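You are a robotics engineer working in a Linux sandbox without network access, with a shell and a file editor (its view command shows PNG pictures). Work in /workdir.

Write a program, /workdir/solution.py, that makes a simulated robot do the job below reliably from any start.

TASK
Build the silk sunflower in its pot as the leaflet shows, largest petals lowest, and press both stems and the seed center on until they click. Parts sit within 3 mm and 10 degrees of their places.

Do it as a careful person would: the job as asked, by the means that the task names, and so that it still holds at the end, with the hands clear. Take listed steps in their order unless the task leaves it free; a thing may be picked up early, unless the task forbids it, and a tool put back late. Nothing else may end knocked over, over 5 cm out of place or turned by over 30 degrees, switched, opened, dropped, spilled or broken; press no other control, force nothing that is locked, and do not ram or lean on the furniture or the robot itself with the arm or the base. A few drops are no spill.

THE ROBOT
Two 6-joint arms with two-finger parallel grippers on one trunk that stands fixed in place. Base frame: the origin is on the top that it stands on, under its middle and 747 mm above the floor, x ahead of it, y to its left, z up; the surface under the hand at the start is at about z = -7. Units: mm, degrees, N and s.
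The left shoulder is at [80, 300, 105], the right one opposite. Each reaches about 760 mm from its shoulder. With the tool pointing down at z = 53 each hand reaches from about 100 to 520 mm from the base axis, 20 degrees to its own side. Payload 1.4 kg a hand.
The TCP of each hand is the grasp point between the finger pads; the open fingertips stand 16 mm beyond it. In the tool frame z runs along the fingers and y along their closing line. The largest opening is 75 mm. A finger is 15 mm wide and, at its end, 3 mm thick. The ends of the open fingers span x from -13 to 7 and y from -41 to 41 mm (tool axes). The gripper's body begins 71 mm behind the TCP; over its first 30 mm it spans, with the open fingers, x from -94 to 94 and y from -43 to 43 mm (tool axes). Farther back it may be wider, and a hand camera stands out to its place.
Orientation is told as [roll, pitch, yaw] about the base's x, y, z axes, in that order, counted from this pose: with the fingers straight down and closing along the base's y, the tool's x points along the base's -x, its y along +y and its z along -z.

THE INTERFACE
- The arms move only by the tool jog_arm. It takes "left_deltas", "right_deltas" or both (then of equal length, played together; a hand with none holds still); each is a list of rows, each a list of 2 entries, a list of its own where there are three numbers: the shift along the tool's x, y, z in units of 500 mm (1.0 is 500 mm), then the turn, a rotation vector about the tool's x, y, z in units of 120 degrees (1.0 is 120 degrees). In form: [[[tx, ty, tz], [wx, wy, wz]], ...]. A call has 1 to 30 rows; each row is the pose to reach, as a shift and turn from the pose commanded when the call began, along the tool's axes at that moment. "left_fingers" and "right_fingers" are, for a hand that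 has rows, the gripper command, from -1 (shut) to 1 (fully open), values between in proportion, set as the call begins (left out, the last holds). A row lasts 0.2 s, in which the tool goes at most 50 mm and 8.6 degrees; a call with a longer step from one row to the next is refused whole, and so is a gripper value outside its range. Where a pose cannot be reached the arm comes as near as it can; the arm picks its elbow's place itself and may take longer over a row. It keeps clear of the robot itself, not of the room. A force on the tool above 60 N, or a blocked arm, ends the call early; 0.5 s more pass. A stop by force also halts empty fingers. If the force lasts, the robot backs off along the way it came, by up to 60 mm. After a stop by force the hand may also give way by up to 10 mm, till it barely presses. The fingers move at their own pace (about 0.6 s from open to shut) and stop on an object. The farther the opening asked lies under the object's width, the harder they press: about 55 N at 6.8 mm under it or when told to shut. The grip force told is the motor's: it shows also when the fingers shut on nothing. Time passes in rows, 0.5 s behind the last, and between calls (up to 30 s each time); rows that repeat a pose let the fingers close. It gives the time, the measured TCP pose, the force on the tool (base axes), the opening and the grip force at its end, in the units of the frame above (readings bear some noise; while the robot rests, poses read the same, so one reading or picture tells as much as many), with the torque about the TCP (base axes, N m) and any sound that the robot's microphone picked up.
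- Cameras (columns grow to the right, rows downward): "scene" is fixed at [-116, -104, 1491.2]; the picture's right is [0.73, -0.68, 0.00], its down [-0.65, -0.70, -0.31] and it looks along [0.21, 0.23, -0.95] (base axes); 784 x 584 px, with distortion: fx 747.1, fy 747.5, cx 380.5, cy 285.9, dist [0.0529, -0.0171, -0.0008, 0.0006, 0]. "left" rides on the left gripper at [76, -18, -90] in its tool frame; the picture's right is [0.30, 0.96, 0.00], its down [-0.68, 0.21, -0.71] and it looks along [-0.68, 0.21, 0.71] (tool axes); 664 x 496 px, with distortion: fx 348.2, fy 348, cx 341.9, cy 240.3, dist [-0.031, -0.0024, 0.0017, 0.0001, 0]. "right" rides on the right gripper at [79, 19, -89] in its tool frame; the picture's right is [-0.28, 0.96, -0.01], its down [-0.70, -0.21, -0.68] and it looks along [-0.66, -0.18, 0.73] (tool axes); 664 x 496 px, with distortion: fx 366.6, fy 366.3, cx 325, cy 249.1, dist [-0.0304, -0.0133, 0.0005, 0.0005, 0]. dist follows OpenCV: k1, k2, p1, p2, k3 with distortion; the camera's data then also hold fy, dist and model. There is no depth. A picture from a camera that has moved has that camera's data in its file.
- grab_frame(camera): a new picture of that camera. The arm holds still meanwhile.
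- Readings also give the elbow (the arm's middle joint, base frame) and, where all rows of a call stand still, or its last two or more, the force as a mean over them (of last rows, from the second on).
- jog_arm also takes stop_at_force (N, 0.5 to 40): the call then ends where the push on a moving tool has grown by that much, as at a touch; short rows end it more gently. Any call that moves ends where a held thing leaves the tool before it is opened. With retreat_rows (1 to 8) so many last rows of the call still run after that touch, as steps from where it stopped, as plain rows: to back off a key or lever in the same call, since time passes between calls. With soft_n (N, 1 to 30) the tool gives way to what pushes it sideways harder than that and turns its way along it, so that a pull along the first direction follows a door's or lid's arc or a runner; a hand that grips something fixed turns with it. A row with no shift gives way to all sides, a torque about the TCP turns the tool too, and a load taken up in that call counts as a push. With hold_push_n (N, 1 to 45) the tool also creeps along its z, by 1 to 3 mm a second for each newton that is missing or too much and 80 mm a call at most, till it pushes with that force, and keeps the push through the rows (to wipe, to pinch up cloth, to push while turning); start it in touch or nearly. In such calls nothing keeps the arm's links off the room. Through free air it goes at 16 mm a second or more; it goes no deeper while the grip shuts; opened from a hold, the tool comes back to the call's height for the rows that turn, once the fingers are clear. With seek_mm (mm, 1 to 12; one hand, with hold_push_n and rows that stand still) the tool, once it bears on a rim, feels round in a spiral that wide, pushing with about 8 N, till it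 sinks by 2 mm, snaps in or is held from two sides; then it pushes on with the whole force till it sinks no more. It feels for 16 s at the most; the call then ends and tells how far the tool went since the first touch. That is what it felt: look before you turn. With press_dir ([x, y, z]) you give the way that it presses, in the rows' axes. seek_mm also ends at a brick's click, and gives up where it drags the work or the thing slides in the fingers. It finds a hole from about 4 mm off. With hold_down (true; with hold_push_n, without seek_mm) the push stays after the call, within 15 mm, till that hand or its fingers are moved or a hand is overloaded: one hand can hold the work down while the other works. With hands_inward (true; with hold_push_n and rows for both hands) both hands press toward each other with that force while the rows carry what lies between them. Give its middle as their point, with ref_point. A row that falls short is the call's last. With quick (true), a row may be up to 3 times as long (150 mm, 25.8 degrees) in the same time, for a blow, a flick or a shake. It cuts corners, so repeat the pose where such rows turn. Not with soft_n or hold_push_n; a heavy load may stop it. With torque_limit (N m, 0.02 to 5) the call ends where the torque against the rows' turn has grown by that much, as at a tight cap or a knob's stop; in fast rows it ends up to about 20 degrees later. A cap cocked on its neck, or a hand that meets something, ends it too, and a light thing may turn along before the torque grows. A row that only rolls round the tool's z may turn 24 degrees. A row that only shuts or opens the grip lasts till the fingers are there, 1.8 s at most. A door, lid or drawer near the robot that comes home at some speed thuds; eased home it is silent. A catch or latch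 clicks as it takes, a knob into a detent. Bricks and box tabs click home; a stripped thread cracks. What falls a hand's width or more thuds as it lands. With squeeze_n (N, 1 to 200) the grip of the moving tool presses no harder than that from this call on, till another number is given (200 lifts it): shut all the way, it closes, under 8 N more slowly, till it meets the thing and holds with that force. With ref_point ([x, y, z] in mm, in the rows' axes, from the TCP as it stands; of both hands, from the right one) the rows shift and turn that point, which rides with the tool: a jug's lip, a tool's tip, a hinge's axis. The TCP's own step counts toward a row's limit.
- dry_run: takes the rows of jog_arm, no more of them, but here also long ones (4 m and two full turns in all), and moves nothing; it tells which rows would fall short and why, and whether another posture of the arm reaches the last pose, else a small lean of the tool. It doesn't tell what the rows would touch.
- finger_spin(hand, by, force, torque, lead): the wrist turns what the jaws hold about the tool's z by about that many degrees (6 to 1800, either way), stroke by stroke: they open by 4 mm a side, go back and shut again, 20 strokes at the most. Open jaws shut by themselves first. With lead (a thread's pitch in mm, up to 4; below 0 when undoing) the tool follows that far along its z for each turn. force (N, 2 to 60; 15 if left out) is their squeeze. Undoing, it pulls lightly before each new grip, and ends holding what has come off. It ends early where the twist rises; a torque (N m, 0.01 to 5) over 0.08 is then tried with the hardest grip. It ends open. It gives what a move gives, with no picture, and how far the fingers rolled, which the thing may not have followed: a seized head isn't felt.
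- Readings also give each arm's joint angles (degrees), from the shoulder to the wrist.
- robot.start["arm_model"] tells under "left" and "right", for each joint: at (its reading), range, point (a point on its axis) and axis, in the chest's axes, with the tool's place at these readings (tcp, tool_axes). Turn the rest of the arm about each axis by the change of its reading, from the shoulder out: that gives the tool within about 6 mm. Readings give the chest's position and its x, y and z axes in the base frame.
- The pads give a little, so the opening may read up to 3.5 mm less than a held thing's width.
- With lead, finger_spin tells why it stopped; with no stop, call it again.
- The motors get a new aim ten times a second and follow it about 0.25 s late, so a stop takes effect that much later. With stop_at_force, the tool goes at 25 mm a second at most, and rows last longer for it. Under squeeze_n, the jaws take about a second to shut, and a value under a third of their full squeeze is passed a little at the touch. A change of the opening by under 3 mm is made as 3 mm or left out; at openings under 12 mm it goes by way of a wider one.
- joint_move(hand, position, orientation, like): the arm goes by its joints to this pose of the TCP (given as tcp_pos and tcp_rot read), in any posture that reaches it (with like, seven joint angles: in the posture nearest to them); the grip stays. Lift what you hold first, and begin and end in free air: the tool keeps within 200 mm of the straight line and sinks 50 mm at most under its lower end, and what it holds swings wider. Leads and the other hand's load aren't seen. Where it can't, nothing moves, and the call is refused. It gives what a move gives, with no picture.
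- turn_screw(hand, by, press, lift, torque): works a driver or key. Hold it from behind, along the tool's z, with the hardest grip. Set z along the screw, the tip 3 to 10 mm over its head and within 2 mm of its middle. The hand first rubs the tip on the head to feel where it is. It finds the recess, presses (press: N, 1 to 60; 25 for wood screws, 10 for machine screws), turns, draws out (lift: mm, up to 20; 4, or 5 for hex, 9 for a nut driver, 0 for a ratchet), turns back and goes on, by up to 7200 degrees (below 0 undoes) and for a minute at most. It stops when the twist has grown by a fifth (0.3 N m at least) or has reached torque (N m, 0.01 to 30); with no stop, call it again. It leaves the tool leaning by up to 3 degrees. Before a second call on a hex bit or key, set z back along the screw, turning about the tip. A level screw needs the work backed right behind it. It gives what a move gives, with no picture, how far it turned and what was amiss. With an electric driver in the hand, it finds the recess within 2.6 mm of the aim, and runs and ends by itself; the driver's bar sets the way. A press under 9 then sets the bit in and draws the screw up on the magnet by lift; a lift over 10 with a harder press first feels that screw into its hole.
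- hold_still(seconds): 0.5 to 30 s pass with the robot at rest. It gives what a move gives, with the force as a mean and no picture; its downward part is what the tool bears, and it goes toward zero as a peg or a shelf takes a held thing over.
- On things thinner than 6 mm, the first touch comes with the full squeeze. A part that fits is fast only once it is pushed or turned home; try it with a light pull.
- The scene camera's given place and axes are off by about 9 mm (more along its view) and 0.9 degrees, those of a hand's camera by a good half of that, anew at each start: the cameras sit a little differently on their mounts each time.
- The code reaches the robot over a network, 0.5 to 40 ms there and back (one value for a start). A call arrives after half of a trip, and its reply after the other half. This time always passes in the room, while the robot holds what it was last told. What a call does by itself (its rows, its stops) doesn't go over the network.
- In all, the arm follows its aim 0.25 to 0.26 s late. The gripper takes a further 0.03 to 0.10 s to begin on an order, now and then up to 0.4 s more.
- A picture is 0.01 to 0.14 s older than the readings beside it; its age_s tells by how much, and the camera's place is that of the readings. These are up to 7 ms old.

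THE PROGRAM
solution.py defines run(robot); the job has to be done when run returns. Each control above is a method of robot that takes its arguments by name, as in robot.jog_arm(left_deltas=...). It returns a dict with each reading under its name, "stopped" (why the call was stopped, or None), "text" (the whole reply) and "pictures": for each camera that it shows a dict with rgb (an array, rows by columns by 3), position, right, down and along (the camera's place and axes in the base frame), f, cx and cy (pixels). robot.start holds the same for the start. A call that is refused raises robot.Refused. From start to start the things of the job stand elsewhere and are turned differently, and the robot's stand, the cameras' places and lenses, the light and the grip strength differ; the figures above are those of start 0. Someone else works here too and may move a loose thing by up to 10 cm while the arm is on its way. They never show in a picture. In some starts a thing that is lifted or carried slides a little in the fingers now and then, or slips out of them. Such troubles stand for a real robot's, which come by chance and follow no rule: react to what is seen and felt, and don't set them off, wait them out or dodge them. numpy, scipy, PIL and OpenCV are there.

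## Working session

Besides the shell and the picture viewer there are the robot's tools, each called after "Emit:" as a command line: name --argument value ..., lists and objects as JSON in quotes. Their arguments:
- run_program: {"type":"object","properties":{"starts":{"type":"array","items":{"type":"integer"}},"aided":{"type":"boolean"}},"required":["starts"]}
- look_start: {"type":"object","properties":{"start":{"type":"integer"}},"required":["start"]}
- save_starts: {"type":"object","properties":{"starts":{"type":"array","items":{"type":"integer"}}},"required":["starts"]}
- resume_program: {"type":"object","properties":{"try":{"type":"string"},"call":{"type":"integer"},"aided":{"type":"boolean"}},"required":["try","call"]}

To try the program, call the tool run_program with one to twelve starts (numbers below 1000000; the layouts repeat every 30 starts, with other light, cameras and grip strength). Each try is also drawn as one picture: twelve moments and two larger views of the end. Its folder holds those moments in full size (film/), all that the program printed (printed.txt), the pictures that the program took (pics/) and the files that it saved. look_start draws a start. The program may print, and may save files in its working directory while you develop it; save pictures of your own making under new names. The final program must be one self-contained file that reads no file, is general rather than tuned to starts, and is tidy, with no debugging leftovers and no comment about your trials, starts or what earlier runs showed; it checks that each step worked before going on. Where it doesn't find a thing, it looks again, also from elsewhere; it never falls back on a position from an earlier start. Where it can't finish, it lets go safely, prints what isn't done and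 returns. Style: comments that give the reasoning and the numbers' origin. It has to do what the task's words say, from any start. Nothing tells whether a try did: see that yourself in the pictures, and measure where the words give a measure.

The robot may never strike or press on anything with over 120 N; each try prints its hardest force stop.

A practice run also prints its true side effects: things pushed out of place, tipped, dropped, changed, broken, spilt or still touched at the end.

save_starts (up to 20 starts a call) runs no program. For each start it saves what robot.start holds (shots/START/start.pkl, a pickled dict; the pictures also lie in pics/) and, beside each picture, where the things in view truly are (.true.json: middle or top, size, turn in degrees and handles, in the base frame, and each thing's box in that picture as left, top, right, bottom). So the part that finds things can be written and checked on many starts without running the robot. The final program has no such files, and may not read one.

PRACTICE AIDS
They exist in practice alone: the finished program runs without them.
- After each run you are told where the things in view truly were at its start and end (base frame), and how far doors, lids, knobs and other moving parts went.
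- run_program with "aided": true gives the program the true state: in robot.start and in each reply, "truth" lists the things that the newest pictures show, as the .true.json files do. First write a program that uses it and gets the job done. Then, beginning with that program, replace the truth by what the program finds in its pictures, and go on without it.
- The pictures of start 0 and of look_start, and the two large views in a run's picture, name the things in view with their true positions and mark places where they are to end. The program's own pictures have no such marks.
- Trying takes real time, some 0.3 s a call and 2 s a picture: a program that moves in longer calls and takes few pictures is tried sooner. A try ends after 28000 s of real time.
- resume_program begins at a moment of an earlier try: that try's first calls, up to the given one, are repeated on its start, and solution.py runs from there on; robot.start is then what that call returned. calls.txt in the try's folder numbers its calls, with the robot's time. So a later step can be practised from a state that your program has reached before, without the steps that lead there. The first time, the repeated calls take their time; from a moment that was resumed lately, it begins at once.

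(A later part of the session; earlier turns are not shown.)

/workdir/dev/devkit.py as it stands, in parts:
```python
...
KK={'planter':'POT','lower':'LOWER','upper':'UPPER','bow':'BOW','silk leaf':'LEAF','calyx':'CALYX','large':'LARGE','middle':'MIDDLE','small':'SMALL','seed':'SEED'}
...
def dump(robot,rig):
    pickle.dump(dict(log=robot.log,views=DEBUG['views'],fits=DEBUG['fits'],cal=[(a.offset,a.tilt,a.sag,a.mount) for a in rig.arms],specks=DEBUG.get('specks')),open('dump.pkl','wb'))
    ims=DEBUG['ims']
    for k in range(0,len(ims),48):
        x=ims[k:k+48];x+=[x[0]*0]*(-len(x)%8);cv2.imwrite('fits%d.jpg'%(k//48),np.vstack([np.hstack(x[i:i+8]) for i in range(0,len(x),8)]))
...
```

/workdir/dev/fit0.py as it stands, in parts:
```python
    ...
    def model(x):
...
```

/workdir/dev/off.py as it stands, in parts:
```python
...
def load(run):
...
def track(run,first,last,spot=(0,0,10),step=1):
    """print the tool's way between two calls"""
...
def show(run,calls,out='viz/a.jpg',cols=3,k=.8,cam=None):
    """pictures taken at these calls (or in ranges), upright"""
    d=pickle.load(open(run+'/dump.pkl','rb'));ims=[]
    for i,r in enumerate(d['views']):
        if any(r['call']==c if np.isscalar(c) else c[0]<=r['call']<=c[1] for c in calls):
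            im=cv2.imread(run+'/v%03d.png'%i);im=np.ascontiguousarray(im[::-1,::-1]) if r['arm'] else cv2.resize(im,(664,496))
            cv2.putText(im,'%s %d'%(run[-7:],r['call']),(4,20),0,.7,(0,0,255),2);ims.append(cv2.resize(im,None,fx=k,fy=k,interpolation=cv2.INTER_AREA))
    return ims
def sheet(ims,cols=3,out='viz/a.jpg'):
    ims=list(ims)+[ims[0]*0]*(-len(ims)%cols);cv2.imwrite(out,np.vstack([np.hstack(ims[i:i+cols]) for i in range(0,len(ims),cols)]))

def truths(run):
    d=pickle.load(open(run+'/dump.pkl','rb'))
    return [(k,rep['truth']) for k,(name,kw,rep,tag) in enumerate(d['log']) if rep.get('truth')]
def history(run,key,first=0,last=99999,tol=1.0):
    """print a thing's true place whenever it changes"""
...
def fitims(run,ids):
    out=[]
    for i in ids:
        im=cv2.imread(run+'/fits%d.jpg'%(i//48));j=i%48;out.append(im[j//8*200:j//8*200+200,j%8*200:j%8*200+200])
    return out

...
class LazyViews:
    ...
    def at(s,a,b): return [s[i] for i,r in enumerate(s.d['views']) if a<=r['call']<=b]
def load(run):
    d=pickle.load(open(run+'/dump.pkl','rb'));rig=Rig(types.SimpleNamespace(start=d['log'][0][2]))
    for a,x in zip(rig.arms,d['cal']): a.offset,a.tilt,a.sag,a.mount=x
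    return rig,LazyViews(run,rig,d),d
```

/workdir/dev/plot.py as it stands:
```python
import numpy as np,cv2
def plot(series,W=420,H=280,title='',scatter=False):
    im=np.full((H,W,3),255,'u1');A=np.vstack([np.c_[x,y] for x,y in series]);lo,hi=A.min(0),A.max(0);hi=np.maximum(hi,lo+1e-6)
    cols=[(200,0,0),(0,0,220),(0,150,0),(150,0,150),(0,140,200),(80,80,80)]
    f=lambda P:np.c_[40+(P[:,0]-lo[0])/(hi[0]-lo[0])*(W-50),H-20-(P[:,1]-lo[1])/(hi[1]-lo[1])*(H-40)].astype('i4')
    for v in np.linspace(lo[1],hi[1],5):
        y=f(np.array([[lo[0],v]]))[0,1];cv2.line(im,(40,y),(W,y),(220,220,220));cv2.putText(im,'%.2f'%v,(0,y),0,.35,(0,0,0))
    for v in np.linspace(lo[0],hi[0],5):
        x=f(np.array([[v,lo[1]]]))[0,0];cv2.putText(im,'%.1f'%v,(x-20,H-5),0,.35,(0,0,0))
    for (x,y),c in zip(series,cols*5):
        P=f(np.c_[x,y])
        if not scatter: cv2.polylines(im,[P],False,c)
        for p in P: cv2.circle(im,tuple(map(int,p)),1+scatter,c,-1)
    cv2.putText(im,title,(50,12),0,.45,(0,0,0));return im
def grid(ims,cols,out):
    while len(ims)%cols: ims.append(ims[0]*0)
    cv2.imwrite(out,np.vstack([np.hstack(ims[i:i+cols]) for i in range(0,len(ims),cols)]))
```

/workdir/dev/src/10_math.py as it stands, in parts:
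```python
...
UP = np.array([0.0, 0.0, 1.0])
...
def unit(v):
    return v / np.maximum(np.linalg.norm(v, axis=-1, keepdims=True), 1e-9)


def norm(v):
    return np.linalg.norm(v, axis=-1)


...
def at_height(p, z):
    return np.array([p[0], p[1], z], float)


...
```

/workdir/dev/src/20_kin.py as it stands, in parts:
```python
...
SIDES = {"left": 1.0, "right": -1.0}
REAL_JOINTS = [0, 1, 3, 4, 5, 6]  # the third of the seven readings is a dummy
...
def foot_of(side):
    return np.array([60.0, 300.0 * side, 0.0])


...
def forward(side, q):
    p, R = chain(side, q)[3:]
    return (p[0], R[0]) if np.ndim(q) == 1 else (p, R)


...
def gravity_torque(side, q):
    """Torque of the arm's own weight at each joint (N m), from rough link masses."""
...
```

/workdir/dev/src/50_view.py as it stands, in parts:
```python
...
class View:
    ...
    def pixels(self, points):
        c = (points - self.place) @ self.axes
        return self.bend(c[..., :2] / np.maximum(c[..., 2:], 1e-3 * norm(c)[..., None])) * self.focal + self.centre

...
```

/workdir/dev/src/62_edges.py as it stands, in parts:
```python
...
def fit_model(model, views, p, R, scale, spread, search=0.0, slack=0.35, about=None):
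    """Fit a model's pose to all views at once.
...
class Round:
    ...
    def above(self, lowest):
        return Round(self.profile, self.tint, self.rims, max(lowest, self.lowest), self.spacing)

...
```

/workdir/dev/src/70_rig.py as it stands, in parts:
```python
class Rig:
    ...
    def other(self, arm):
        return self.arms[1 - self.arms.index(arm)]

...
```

```bash
cd /workdir && cat > /tmp/c.py <<'E'
exec(open('dev/off.py').read())
r='runs/031_start39'
track(r,1194,1199);history(r,'calyx',1180,1225,.5);track(r,1429,1434);history(r,'small',1410,1440,.5)
sheet(fitims(r,[252,253,254,300,301,302])+fitims('runs/031_start29',range(115,121)),6)
E
python3 /tmp/c.py; grep -A3 -B4 "calyx left score" runs/031_start39/notes.txt | tail -7 | cut -c1-130;  grep "fit#11[5-9]\|fit#12[0-4]" runs/031_start29/notes.txt
```

```text
1194 l [536.5 361.9  21.4] lag [-0.1  0.5  0.4 -1.1 -0.6  0.1] F [-0.3  0.7  1.1] w 38.9
1195 l [536.8 361.9  18.6] lag [-0.1  0.4  0.5 -1.1 -0.6  0.1] F [-0.2 -0.1  1.8] w 38.9
1196 l [536.9 361.9  16.2] lag [-0.1  0.3  0.6 -1.1 -0.6  0.1] F [0.  0.2 1.6] w 38.9
1197 l [536.1 361.8  14.7] lag [-0.1  0.3  0.5 -1.2 -0.5  0.1] F [1.3 0.2 1.6] w 38.9
1198 l [537.2 361.9  13.1] lag [-0.1  0.4 -0.2  0.  -0.5  0.1] F [ 0.03 -0.21  0.82] w 0.0
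1199 l [537.1 361.9  12.7] lag [-0.   0.4 -0.3  0.1 -0.5  0.1] F [1.34 0.29 0.97] w 38.9
1180 green calyx [528.0, 368.0, 2.0] [84.0, 80.0, 9.0] -80.0 [-3.0, 8.0]
1198 green calyx [531.0, 369.0, 2.0] [84.0, 80.0, 9.0] -82.0 [-3.0, 8.0]
1199 green calyx [532.0, 367.0, 2.0] [84.0, 80.0, 9.0] -80.0 [-3.0, 8.0]
1220 green calyx [532.0, 368.0, 3.0] [84.0, 80.0, 9.0] -81.0 [-3.0, 9.0]
1221 green calyx [529.0, 367.0, 25.0] [84.0, 80.0, 9.0] -81.0 [17.0, 32.0]
1223 green calyx [346.0, 260.0, 176.0] [84.0, 80.0, 9.0] -142.0 [168.0, 184.0]
1225 green calyx [299.0, 209.0, 231.0] [84.0, 80.0, 9.0] -111.0 [224.0, 239.0]
1429 l [616.6 477.3  20.3] lag [-0.1 -0.5  0.2 -0.8 -0.4  0.2] F [3.8 1.1 0.2] w 37.4
1430 l [617.2 477.5  20.8] lag [-0.1 -0.4  0.5 -1.1 -0.4  0.2] F [ 3.   1.  -0.1] w 37.4
1431 l [617.3 477.5  18.9] lag [-0.1 -0.4  0.6 -1.1 -0.4  0.2] F [3.5 1.5 0.3] w 37.4
1432 l [616.7 477.3  17. ] lag [ 0.1 -0.3  0.3 -0.9 -0.2  0.3] F [7.5 2.3 0.1] w 37.4
1433 l [617.9 477.6  16.5] lag [ 0.1 -0.2 -0.2  0.1 -0.2  0.2] F [ 0.61 -0.07 -0.3 ] w 0.0
1434 l [617.9 477.6  16.6] lag [ 0.1 -0.2 -0.2  0.  -0.2  0.2] F [-0.23 -0.38 -0.51] w 38.9
1410 small petal ri [608.0, 485.0, 3.0] [98.0, 94.0, 11.0] -107.0 [-4.0, 10.0]
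1433 small petal ri [609.0, 489.0, 3.0] [98.0, 94.0, 11.0] -110.0 [-4.0, 10.0]
   spot v123 l calyx(549,359)1.02/1.0 large(339,409)1.01/1.0 small(626,479)1.00/1.0 middl(159,494)0.94/0.8
      fit#255 [1204] shares [0.92] moved [ 0.93  3.44 -0.88] turn [-0.  -0.1  0. ] scale 0.993
      fit#256 [1206] shares [0.92 0.92] moved [ 0.69  0.05 -0.58] turn [-0.  -0.2  0. ] scale 0.993
calyx left score 6.6 lean 30 yaw 10
      fit#257 [1208] shares [0.91] moved [-0.37 -0.11 -0.08] turn [-0. -0. -0.] scale 0.993
      fit#258 [1222] shares [0.95] moved [0.28 0.02 0.58] turn [ 0.1 -0.1  0. ] scale 0.993
      fit#259 [1222] shares [0.95] moved [0.25 0.02 0.59] turn [ 0.5 -0.8  0. ] scale 0.991
      fit#115 [537] shares [0.88] moved [1.9 1.  1.4] turn [ 0.1 -0.2 -0. ] scale 1.024
      fit#116 [539] shares [0.95 0.29] moved [ 4.74  0.56 -4.43] turn [ 0.1 -0.3 -0. ] scale 1.024
      fit#117 [541] shares [0.89 0.34] moved [ 0.09 -0.52 -1.71] turn [-0.   0.1  0. ] scale 1.024
      fit#118 [543] shares [0.79 0.86] moved [-6.08 -0.82  4.42] turn [0.1 0.2 0. ] scale 1.024
      fit#119 [545] shares [0.77] moved [-0.3   0.88 -0.2 ] turn [0. 0. 0.] scale 1.024
      fit#120 [565] shares [0.91] moved [-0.7   0.04 -1.67] turn [-0.1 -0.   0. ] scale 1.022
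      fit#121 [565] shares [0.91] moved [-0.71  0.07 -1.67] turn [-0.8 -0.1 -0. ] scale 1.021
      fit#122 [567] shares [0.77 0.98 0.99] moved [ 0.16 -0.21 -0.11] turn [ 0.2 -0.4  0. ] scale 1.024
      fit#123 [569] shares [0.9] moved [-0.02 -0.06 -0.01] turn [-0.1 -0.  -0. ] scale 1.022
      fit#124 [569] shares [0.92] moved [-0.01 -0.03 -0.01] turn [-0.5 -0.1 -0. ] scale 1.021
```

View /workdir/viz/a.jpg

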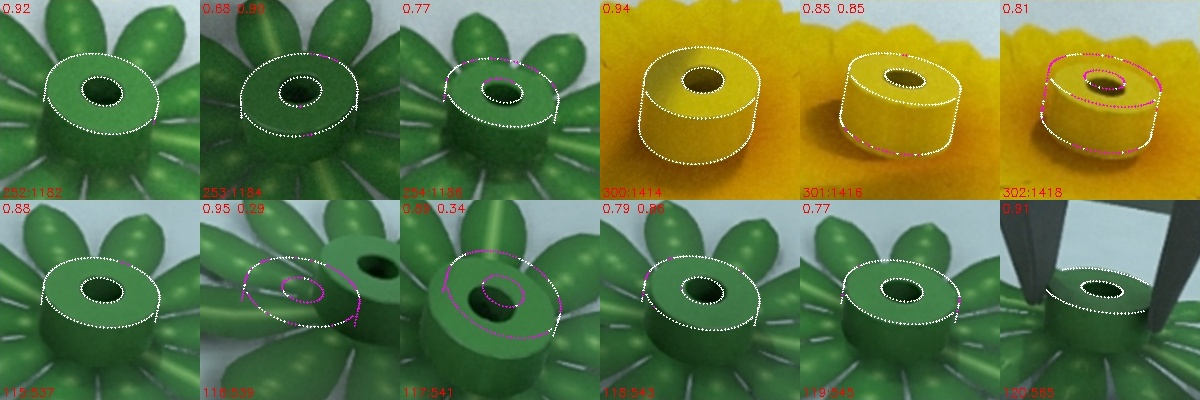

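```bash
cd /workdir && cat > /tmp/c.py <<'E'
exec(open('dev/off.py').read())
for run,calls,p in (('031_start29',(536,545),[600.6,234.5,2.6]),('031_start39',(1181,1186),[546.4,363.3,6.2]),('031_start39',(1203,1208),None),('031_start39',(1413,1418),None),('031_start39',(1440,1445),None)):
    rig,V,d=load('runs/'+run);print(run)
    for v in V.at(*calls):
        if v.arm:
            n=v.arm.name;L=d['log'];J=lambda k:np.array(L[k][2][n+'_joint angles'])[REAL_JOINTS]
            print('  ',v.call,'age',d['views'][v.index]['picture']['age_s'],'rows',len(L[v.call-1][1][n+'_deltas']),'since jog',(v.reading-J(v.call-1)).round(2),'q',v.reading.round(),'F',L[v.call-1][2][n+'_force'],'g',gravity_torque(v.arm.side,v.reading).round(2)[1:])
E
python3 /tmp/c.py
```

```text
031_start29
   537 age 0.046 rows 17 since jog [ 0.06 -0.02  0.12 -0.08 -0.   -0.05] q [ 7. 46. 61. 48. 88.  2.] F [-8.3, 1.0, -1.2] g [11.16  5.35  0.66  0.02 -0.  ]
   539 age 0.039 rows 11 since jog [-0.    0.05 -0.05 -0.04 -0.02 -0.  ] q [ -1.  55.  44.  63.  58. -50.] F [-2.2, -1.3, 0.4] g [11.69  5.14  0.46  0.29 -0.  ]
   541 age 0.021 rows 22 since jog [ 0.02 -0.06  0.19 -0.16  0.04  0.04] q [ 10.  57.  37.  82. 117.  74.] F [-4.2, 1.9, -0.3] g [11.48  4.73  0.09 -0.25  0.  ]
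   543 age 0.025 rows 18 since jog [ 0.01 -0.08  0.18 -0.07  0.01 -0.  ] q [  4.  50.  53.  54.  73. -24.] F [3.6, -0.1, -0.6] g [11.44  5.29  0.6   0.15 -0.  ]
   545 age 0.017 rows 7 since jog [ 0.06 -0.11  0.07 -0.06 -0.01 -0.02] q [ 7. 45. 64. 47. 86. -2.] F [3.9, -0.4, 0.2] g [10.97  5.3   0.62  0.03 -0.  ]
031_start39
   1182 age 0.046 rows 23 since jog [ 0.04  0.03  0.11 -0.07  0.01  0.02] q [-8. 38. 73. 48. 90. -7.] F [-0.7, 0.4, 1.1] g [10.14  5.22  0.55 -0.    0.  ]
   1184 age 0.023 rows 11 since jog [-0.07 -0.05  0.07 -0.04 -0.05  0.01] q [ -6.  55.  43.  69. 110.  42.] F [-1.7, -0.1, 0.0] g [11.61  5.    0.33 -0.18  0.  ]
   1186 age 0.044 rows 10 since jog [ 0.01 -0.    0.13 -0.02  0.03  0.05] q [-7. 31. 84. 41. 91. -4.] F [4.1, -0.2, -0.3] g [ 9.35  5.21  0.61 -0.01  0.  ]
031_start39
   1204 age 0.036 rows 15 since jog [-0.03 -0.05  0.12 -0.03  0.    0.03] q [-7. 33. 79. 39. 90. -6.] F [-2.5, -0.1, 1.0] g [ 9.77  5.43  0.77 -0.01  0.  ]
   1206 age 0.039 rows 8 since jog [-0.05 -0.03  0.17 -0.02 -0.01  0.02] q [ -1.  42.  71.  39. 113.  24.] F [-4.3, 1.3, -1.5] g [10.77  5.36  0.72 -0.19  0.01]
   1208 age 0.042 rows 8 since jog [-0.04  0.03  0.08 -0.04 -0.01  0.01] q [-7. 34. 82. 39. 91. -3.] F [-0.6, 0.6, -1.2] g [ 9.67  5.24  0.65 -0.02  0.  ]
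031_start39
   1414 age 0.024 rows 19 since jog [-0.04  0.04 -0.14  0.03 -0.03 -0.01] q [-17.  58.  40.  46.  77. -21.] F [-6.0, -2.4, -1.9] g [12.37  5.59  0.92  0.1   0.  ]
   1416 age 0.031 rows 14 since jog [ 0.01 -0.19  0.39 -0.15 -0.05  0.08] q [ -9.  57.  42.  52. 130.  37.] F [6.4, 1.7, 0.8] g [12.12  5.38  0.7  -0.33  0.01]
   1418 age 0.033 rows 10 since jog [-0.05  0.   -0.04 -0.   -0.03  0.07] q [-17.  48.  60.  38.  92.  -4.] F [4.3, 0.5, -0.4] g [11.51  5.55  0.87 -0.02  0.  ]
031_start39
   1441 age 0.024 rows 16 since jog [-0.02  0.01  0.15 -0.05 -0.    0.05] q [-19.  58.  39.  50.  89.  -9.] F [-5.2, -1.5, 0.6] g [12.34  5.52  0.85  0.    0.  ]
   1443 age 0.038 rows 7 since jog [-0.02 -0.05 -0.02  0.04 -0.05  0.1 ] q [-11.  59.  38.  41. 109.  11.] F [4.1, 1.2, 1.5] g [12.59  5.7   1.03 -0.15  0.  ]
   1445 age 0.033 rows 6 since jog [-0.07 -0.04  0.02 -0.02 -0.02  0.05] q [-18.  47.  61.  37.  91.  -5.] F [6.1, 1.0, 0.4] g [11.48  5.58  0.9  -0.01  0.  ]
```

```bash
cd /workdir && cat > dev/farviews.py <<'E'
"""each single view of a thing on the table against the truth"""
exec(open('/workdir/dev/off.py').read())
NAME={v:k for k,v in KK.items()};out=[]
for run in sorted(sum((glob.glob('runs/%s*'%a) for a in sys.argv[1:]),[])):
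    rig,V,d=load(run);done=set();T={}
    Ts=truths(run)
    for f in d['fits']:
        call,ids,p,R,scale,spread,a,k,profile,lowest=f
        if ids[-1] in done or len(a)>2 or p[2]>130: continue
        kinds=[n for n in ('CALYX','LARGE','MIDDLE','SMALL','SEED','POT','LOWER','UPPER') if globals()[n].model.profile.shape==profile.shape and np.allclose(globals()[n].model.profile,profile)]
        tr=[t for t in d['log'][call][2].get('truth',[]) for n in kinds if NAME[n] in t['name'] and norm((t['centre']-p)[:2])<30 and (t['tilt'] or 0)<3]
        if not tr: continue
        t=tr[0];kind=[globals()[n] for n in kinds if NAME[n] in t['name']][0];done.add(ids[-1]);v=V[ids[-1]]
        fit=fit_model(kind.model.above(lowest),[v],p,np.eye(3),scale,[8,8,8,.5,.5,0,0],20.)
        if fit.share<.75: continue
        out.append(dict(run=run,call=call,arm=v.arm.name,kind=kind.name,p=fit.p,place=v.place,true=at_height(t['centre'],t['foot_top_z'][1]),reading=v.reading,play=v.play,share=fit.share,px=v.pixels(fit.p),chest=d['log'][call-1][2].get('chest axes'),chestp=d['log'][call-1][2].get('chest position'),other=d['log'][call-1][2][rig.other(v.arm).name+'_joint angles']))
pickle.dump(out,open('/tmp/far.pkl','wb'));print(len(out))
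E
time python3 dev/farviews.py 029 030 031; cat dev/plot.py | head -30
```

```text
876
import numpy as np,cv2
def plot(series,W=420,H=280,title='',scatter=False):
    im=np.full((H,W,3),255,'u1');A=np.vstack([np.c_[x,y] for x,y in series]);lo,hi=A.min(0),A.max(0);hi=np.maximum(hi,lo+1e-6)
    cols=[(200,0,0),(0,0,220),(0,150,0),(150,0,150),(0,140,200),(80,80,80)]
    f=lambda P:np.c_[40+(P[:,0]-lo[0])/(hi[0]-lo[0])*(W-50),H-20-(P[:,1]-lo[1])/(hi[1]-lo[1])*(H-40)].astype('i4')
    for v in np.linspace(lo[1],hi[1],5):
        y=f(np.array([[lo[0],v]]))[0,1];cv2.line(im,(40,y),(W,y),(220,220,220));cv2.putText(im,'%.2f'%v,(0,y),0,.35,(0,0,0))
    for v in np.linspace(lo[0],hi[0],5):
        x=f(np.array([[v,lo[1]]]))[0,0];cv2.putText(im,'%.1f'%v,(x-20,H-5),0,.35,(0,0,0))
    for (x,y),c in zip(series,cols*5):
        P=f(np.c_[x,y])
        if not scatter: cv2.polylines(im,[P],False,c)
        for p in P: cv2.circle(im,tuple(map(int,p)),1+scatter,c,-1)
    cv2.putText(im,title,(50,12),0,.45,(0,0,0));return im
def grid(ims,cols,out):
    while len(ims)%cols: ims.append(ims[0]*0)
    cv2.imwrite(out,np.vstack([np.hstack(ims[i:i+cols]) for i in range(0,len(ims),cols)]))
real	1m13.756s
user	1m12.414s
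sys	0m3.536s
```

```bash
cd /workdir && cat > /tmp/c.py <<'E'
exec(open('dev/off.py').read())
O=pickle.load(open('/tmp/far.pkl','rb'));rows=[]
for key in sorted({(o['run'],o['arm']) for o in O}):
    X=[o for o in O if (o['run'],o['arm'])==key];side=SIDES[key[1]];foot=foot_of(side)
    if len(X)<8: continue
    A=[];b=[];g=[]
    for o in X:
        ray=unit(o['p']-o['place']);s=unit(np.cross(ray,UP));u=np.cross(s,ray);B=np.array([s,u,ray]);r=o['true']-foot
        A.append(B@np.c_[np.eye(3),np.radians(np.cross(UP,r))]);b.append(B@(o['p']-o['true']));g.append(gravity_torque(side,o['reading']))
    A,b,g=map(np.array,(A,b,g));near=g[:,1]<9.5;W=np.array([1,1,.3])
    if near.sum()<6: continue
    x=np.linalg.lstsq(np.vstack([(A[near]*W[:,None]).reshape(-1,4),np.diag([.3,.3,.1,.1])]),np.r_[(b[near]*W).ravel(),0,0,0,0],rcond=None)[0]
    for o,e,gg in zip(X,b-A@x,g): rows.append([*e,*gg,*o['reading'],norm((o['true']-foot)[:2]),*(o['chestp'] or [0,0,0])]);o['e']=e;o['g']=gg
R=np.array(rows);R[:,:3]=np.clip(R[:,:3],-10,12)
grid([plot([(R[:,i],R[:,j])],title=t,scatter=True,W=480) for i,j,t in((4,1,'up vs g2'),(10,1,'up vs q2'),(11,1,'up vs q3'),(4,0,'side vs g2'),(4,2,'depth vs g2'),(15,1,'up vs r'))],3,'viz/a.jpg')
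pickle.dump(O,open('/tmp/far2.pkl','wb'))
for o in O:
    if 'e' in o and o['g'][1]>11.2: print(o['run'][5:],o['call'],o['kind'][:5],o['e'].round(1),'g %.1f'%o['g'][1],o['reading'][:3].round())
E
python3 /tmp/c.py | head -70
```

```text
029_start12 830 small [-0.1  0.2 -1.6] g 11.4 [-6. 46. 53.]
029_start12 832 small [-0.4  0.4 -2.6] g 12.3 [-15.  57.  42.]
029_start12 834 small [ 0.1  1.5 -2. ] g 11.8 [-7. 52. 52.]
029_start20 678 calyx [ 3.3 -3.6  2.7] g 12.3 [-18.  57.  39.]
029_start20 680 calyx [ 2.9 -3.5  0.7] g 12.2 [-10.  54.  58.]
029_start20 682 calyx [ 3.  -3.1  2. ] g 12.0 [-15.  51.  58.]
029_start24 708 middl [-1.2  0.2 -1.5] g 12.2 [34. 54. 49.]
029_start24 710 middl [-0.9  0.1 -2.9] g 12.5 [41. 58. 43.]
029_start24 712 middl [-0.7  0.2 -2.5] g 12.5 [40. 57. 48.]
029_start26 566 large [ 0.2 -0.1  0.1] g 11.7 [56. 52. 46.]
029_start26 568 large [ 0.3  0.2 -1.9] g 11.4 [50. 49. 57.]
029_start27 208 seed  [-0.3 -0.6 -0.1] g 11.3 [79. 53. 42.]
029_start27 561 calyx [ 0.7 -0.1  0.8] g 12.3 [19. 55. 42.]
029_start27 563 calyx [0.1 1.  0.9] g 12.3 [12. 55. 55.]
029_start27 565 calyx [0.4 0.7 1. ] g 11.7 [19. 49. 57.]
029_start3 478 upper [ 0.1  1.3 -0.9] g 11.6 [48. 50. 47.]
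029_start3 480 upper [-0.8  2.7  0.4] g 11.6 [41. 52. 39.]
029_start5 722 small [-0.3 -2.9 -1.1] g 12.6 [-31.  58.  42.]
029_start5 724 small [ 0.1 -2.5 -2.3] g 12.5 [-20.  58.  38.]
029_start5 726 small [-0.1 -3.3 -1.6] g 12.6 [-27.  58.  42.]
030_start1 611 large [ 0.7 -0.6 -0.1] g 11.9 [74. 50. 53.]
030_start1 613 large [-2.2 -0.1  1.3] g 12.1 [61. 53. 50.]
030_start1 615 large [ 1.3 -0.1 -0.8] g 11.5 [70. 46. 57.]
030_start1 695 middl [ 0.8  1.4 -0.6] g 11.9 [-18.  58.  39.]
030_start16 562 calyx [ 1.6 -4.7  2.4] g 11.6 [-27.  53.  50.]
030_start16 564 calyx [ 1.2 -3.6  4.1] g 11.5 [-33.  52.  50.]
030_start16 817 small [ 1.6 -4.3  3.3] g 11.3 [-44.  51.  50.]
030_start17 751 small [ 0.3 -0.3 -1. ] g 12.1 [-27.  54.  44.]
030_start17 753 small [-0.   0.  -2.3] g 11.7 [-35.  51.  55.]
030_start17 755 small [ 0.5  0.2 -0.4] g 11.3 [-31.  47.  60.]
030_start17 814 seed  [0.8 0.4 0.3] g 11.9 [65. 54. 41.]
030_start17 816 seed  [ 0.1  0.5 -0. ] g 12.1 [75. 55. 39.]
030_start17 818 seed  [0.1 1.5 0.1] g 11.7 [67. 51. 52.]
030_start18 563 calyx [ 0.2 -0.9  0. ] g 11.8 [-8. 56. 42.]
030_start18 565 calyx [ 0.  -0.7  0.1] g 11.6 [-6. 59. 34.]
030_start18 832 seed  [ 0.9  1.3 -0.1] g 11.6 [75. 53. 41.]
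030_start2 650 calyx [ 2.1  0.4 -2.3] g 12.0 [-11.  55.  48.]
030_start2 652 calyx [ 0.4 -1.3 -4.2] g 12.3 [-5. 56. 47.]
030_start2 654 calyx [ 2.4  0.6 -2. ] g 11.3 [-12.  47.  61.]
030_start24 700 middl [-0.2  0.2 -2. ] g 12.2 [33. 52. 57.]
030_start24 702 middl [ 2.   0.7 -0.7] g 12.7 [42. 58. 44.]
030_start24 704 middl [ 0.   1.  -1.8] g 12.7 [35. 59. 41.]
031_start14 498 calyx [ 0.5 -0.6  1.3] g 12.1 [-25.  56.  39.]
031_start14 500 calyx [-0.4 -0.7  1.5] g 12.2 [-34.  56.  41.]
031_start14 502 calyx [ 0.5 -0.1  1.8] g 11.5 [-28.  47.  61.]
031_start14 712 small [ 0.8 -0.6 -0.2] g 12.0 [-64.  55.  41.]
031_start14 716 small [ 0.8 -1.1  0.2] g 11.5 [-65.  47.  57.]
031_start23 520 calyx [ 1.5 -1.4  0.1] g 12.0 [-12.  54.  44.]
031_start23 522 calyx [ 0.5 -1.   2.4] g 12.5 [-22.  61.  40.]
031_start23 524 calyx [ 1.6 -0.7  0.3] g 11.7 [-13.  50.  57.]
031_start24 699 middl [-1.5 -0.2 -2.2] g 12.4 [36. 54. 52.]
031_start24 701 middl [-1.  -0.5 -2.9] g 12.7 [43. 57. 52.]
031_start24 703 middl [-0.9  0.1 -1.5] g 12.6 [38. 59. 40.]
031_start24 851 seed  [ 0.3 -0.9  1.2] g 11.3 [-52.  54.  42.]
031_start29 539 calyx [7.4 8.1 4.1] g 11.7 [-1. 55. 44.]
031_start29 543 calyx [ 4.5  4.6 -0.3] g 11.4 [ 4. 50. 53.]
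031_start39 1184 calyx [-7.   4.6 -5.8] g 11.6 [-6. 55. 43.]
031_start39 1414 small [ -1.9   2.8 -10.6] g 12.4 [-17.  58.  40.]
031_start39 1416 small [-5.8  5.4 -8.3] g 12.1 [-9. 57. 42.]
031_start39 1418 small [-0.2  0.7 -3.8] g 11.5 [-17.  48.  60.]
031_start39 1441 small [ -1.8   3.1 -11.3] g 12.3 [-19.  58.  39.]
031_start39 1443 small [-6.2  5.4 -9.5] g 12.6 [-11.  59.  38.]
031_start39 1445 small [ 0.3  0.3 -3.1] g 11.5 [-18.  47.  61.]
031_start39 1485 small [ -3.6   3.7 -11.7] g 12.5 [-17.  59.  37.]
031_start39 1487 small [ 0.   0.7 -3. ] g 11.7 [-23.  51.  56.]
031_start39 1489 small [ 0.7  0.5 -3.6] g 11.6 [-18.  48.  61.]
031_start39 1585 small [-1.   3.7 -8.7] g 12.4 [-20.  58.  42.]
031_start39 1587 small [-3.8  5.7 -7.3] g 12.5 [-11.  58.  44.]
031_start39 1589 small [-0.6  1.5 -4.7] g 11.9 [-18.  52.  53.]
031_start39 1721 small [-1.1  3.4 -8.4] g 12.3 [-18.  55.  46.]
```

View /workdir/viz/a.jpg

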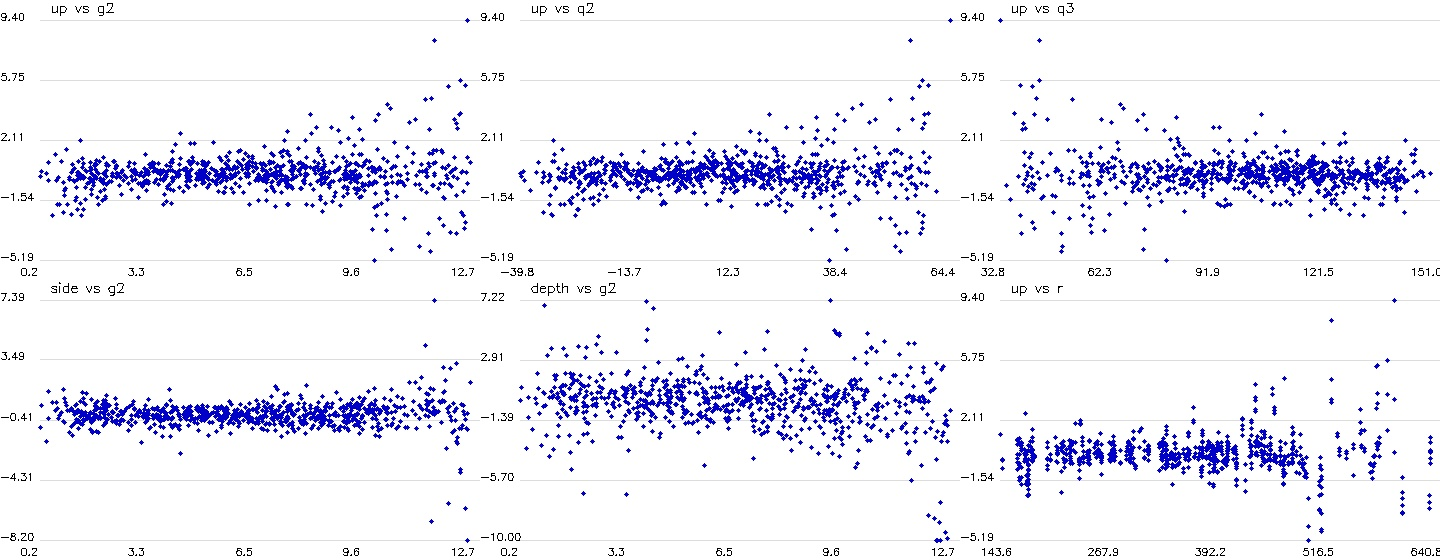

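```bash
cd /workdir && cat > /tmp/c.py <<'E'
exec(open('dev/off.py').read())
sheet(show('runs/031_start29',[537,539,541,543],k=.55)+show('runs/031_start39',[1184,1414,1416,1418],k=.55),4)
for run,calls in (('031_start29',(537,545)),('031_start39',(1182,1186)),('031_start39',(1414,1418))):
    rig,V,d=load('runs/'+run)
    for v in V.at(*calls):
        T=d['log'][v.call][2]['truth'];print(v.call,[(t['name'][:8],t.get('box')) for t in T],d['log'][v.call-1][2]['left_tcp_pos'],d['log'][v.call-1][2]['left_ft_torque'],(v.tool[0]-forward(1,v.reading)[0]).round(1))
for r in sorted(glob.glob('runs/03[01]*')):
    d=pickle.load(open(r+'/dump.pkl','rb'));print(r[5:],d['cal'][0][0][3].round(1),end='; ')
E
python3 /tmp/c.py
```

```text
537 [('weighted', None), ('red bow ', None), ('silk lea', None), ('green ca', None), ('large pe', None), ('middle p', None), ('small pe', None), ('long low', None), ('thick up', None), ('brown se', None), ('stem blo', None), ('leaflet', None)] [581.7, 231.8, 36.9] [-0.04, 0.0, -0.01] [15.5  4.   8.6]
539 [('weighted', None), ('red bow ', None), ('silk lea', None), ('green ca', None), ('large pe', None), ('middle p', None), ('small pe', None), ('long low', None), ('thick up', None), ('brown se', None), ('stem blo', None), ('leaflet', None)] [593.0, 245.2, 50.8] [0.04, 0.02, 0.04] [16.4  6.5  5.7]
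541 [('weighted', None), ('red bow ', None), ('silk lea', None), ('green ca', None), ('large pe', None), ('middle p', None), ('small pe', None), ('long low', None), ('thick up', None), ('brown se', None), ('stem blo', None), ('leaflet', None)] [554.1, 254.2, 47.8] [-0.02, -0.01, -0.03] [16.1  4.1  5.3]
543 [('weighted', None), ('red bow ', None), ('silk lea', None), ('green ca', None), ('large pe', None), ('middle p', None), ('small pe', None), ('long low', None), ('thick up', None), ('brown se', None), ('stem blo', None), ('leaflet', None)] [588.2, 234.2, 43.8] [0.02, 0.06, 0.05] [16.2  5.3  7.1]
545 [('weighted', None), ('red bow ', None), ('silk lea', None), ('green ca', None), ('large pe', None), ('middle p', None), ('small pe', None), ('long low', None), ('thick up', None), ('brown se', None), ('stem blo', None), ('leaflet', None)] [571.3, 231.7, 33.2] [-0.02, 0.03, -0.06] [16.1  6.6  7.9]
1182 [('weighted', None), ('red bow ', None), ('silk lea', None), ('silk lea', None), ('green ca', None), ('large pe', None), ('middle p', None), ('small pe', None), ('long low', None), ('thick up', None), ('brown se', None), ('stem blo', None), ('leaflet', None)] [534.4, 367.9, 44.7] [0.02, 0.04, 0.04] [15.8 -2.2  6.6]
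1184 [('weighted', None), ('red bow ', None), ('silk lea', None), ('silk lea', None), ('green ca', None), ('large pe', None), ('middle p', None), ('small pe', None), ('long low', None), ('thick up', None), ('brown se', None), ('stem blo', None)] [564.7, 383.3, 37.4] [0.01, -0.02, 0.02] [20.7 -1.4  4.8]
1186 [('weighted', None), ('red bow ', None), ('silk lea', None), ('silk lea', None), ('green ca', None), ('large pe', None), ('middle p', None), ('small pe', None), ('long low', None), ('thick up', None), ('brown se', None), ('stem blo', None), ('leaflet', None)] [514.1, 365.2, 43.4] [0.06, 0.03, 0.06] [16.  -4.5  7.2]
1414 [('weighted', None), ('red bow ', None), ('silk lea', None), ('silk lea', None), ('green ca', None), ('large pe', None), ('middle p', None), ('small pe', None), ('long low', None), ('thick up', None), ('brown se', None)] [641.5, 456.1, 55.3] [-0.01, 0.04, 0.05] [13.4 -3.1  9.6]
1416 [('weighted', None), ('red bow ', None), ('silk lea', None), ('silk lea', None), ('green ca', None), ('large pe', None), ('middle p', None), ('small pe', None), ('long low', None), ('thick up', None), ('brown se', None)] [608.2, 475.1, 62.6] [-0.03, -0.02, -0.05] [17.5 -1.3  8.1]
1418 [('weighted', None), ('red bow ', None), ('silk lea', None), ('silk lea', None), ('green ca', None), ('large pe', None), ('middle p', None), ('small pe', None), ('long low', None), ('thick up', None), ('brown se', None)] [596.2, 476.0, 39.6] [0.02, 0.03, 0.08] [15.6 -2.9  8.9]
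030_start1 2.3; 030_start14 1.4; 030_start15 1.0; 030_start16 -2.8; 030_start17 -1.1; 030_start18 0.5; 030_start2 1.8; 030_start20 1.5; 030_start21 -0.7; 030_start24 1.6; 031_start14 1.4; 031_start22 0.9; 031_start23 -1.0; 031_start24 1.7; 031_start29 -4.6; 031_start33 3.4; 031_start36 1.5; 031_start39 -5.0; 031_start40 -2.3; 031_start41 0.0; 031_start50 1.6; 031_start56 -2.1; 
```

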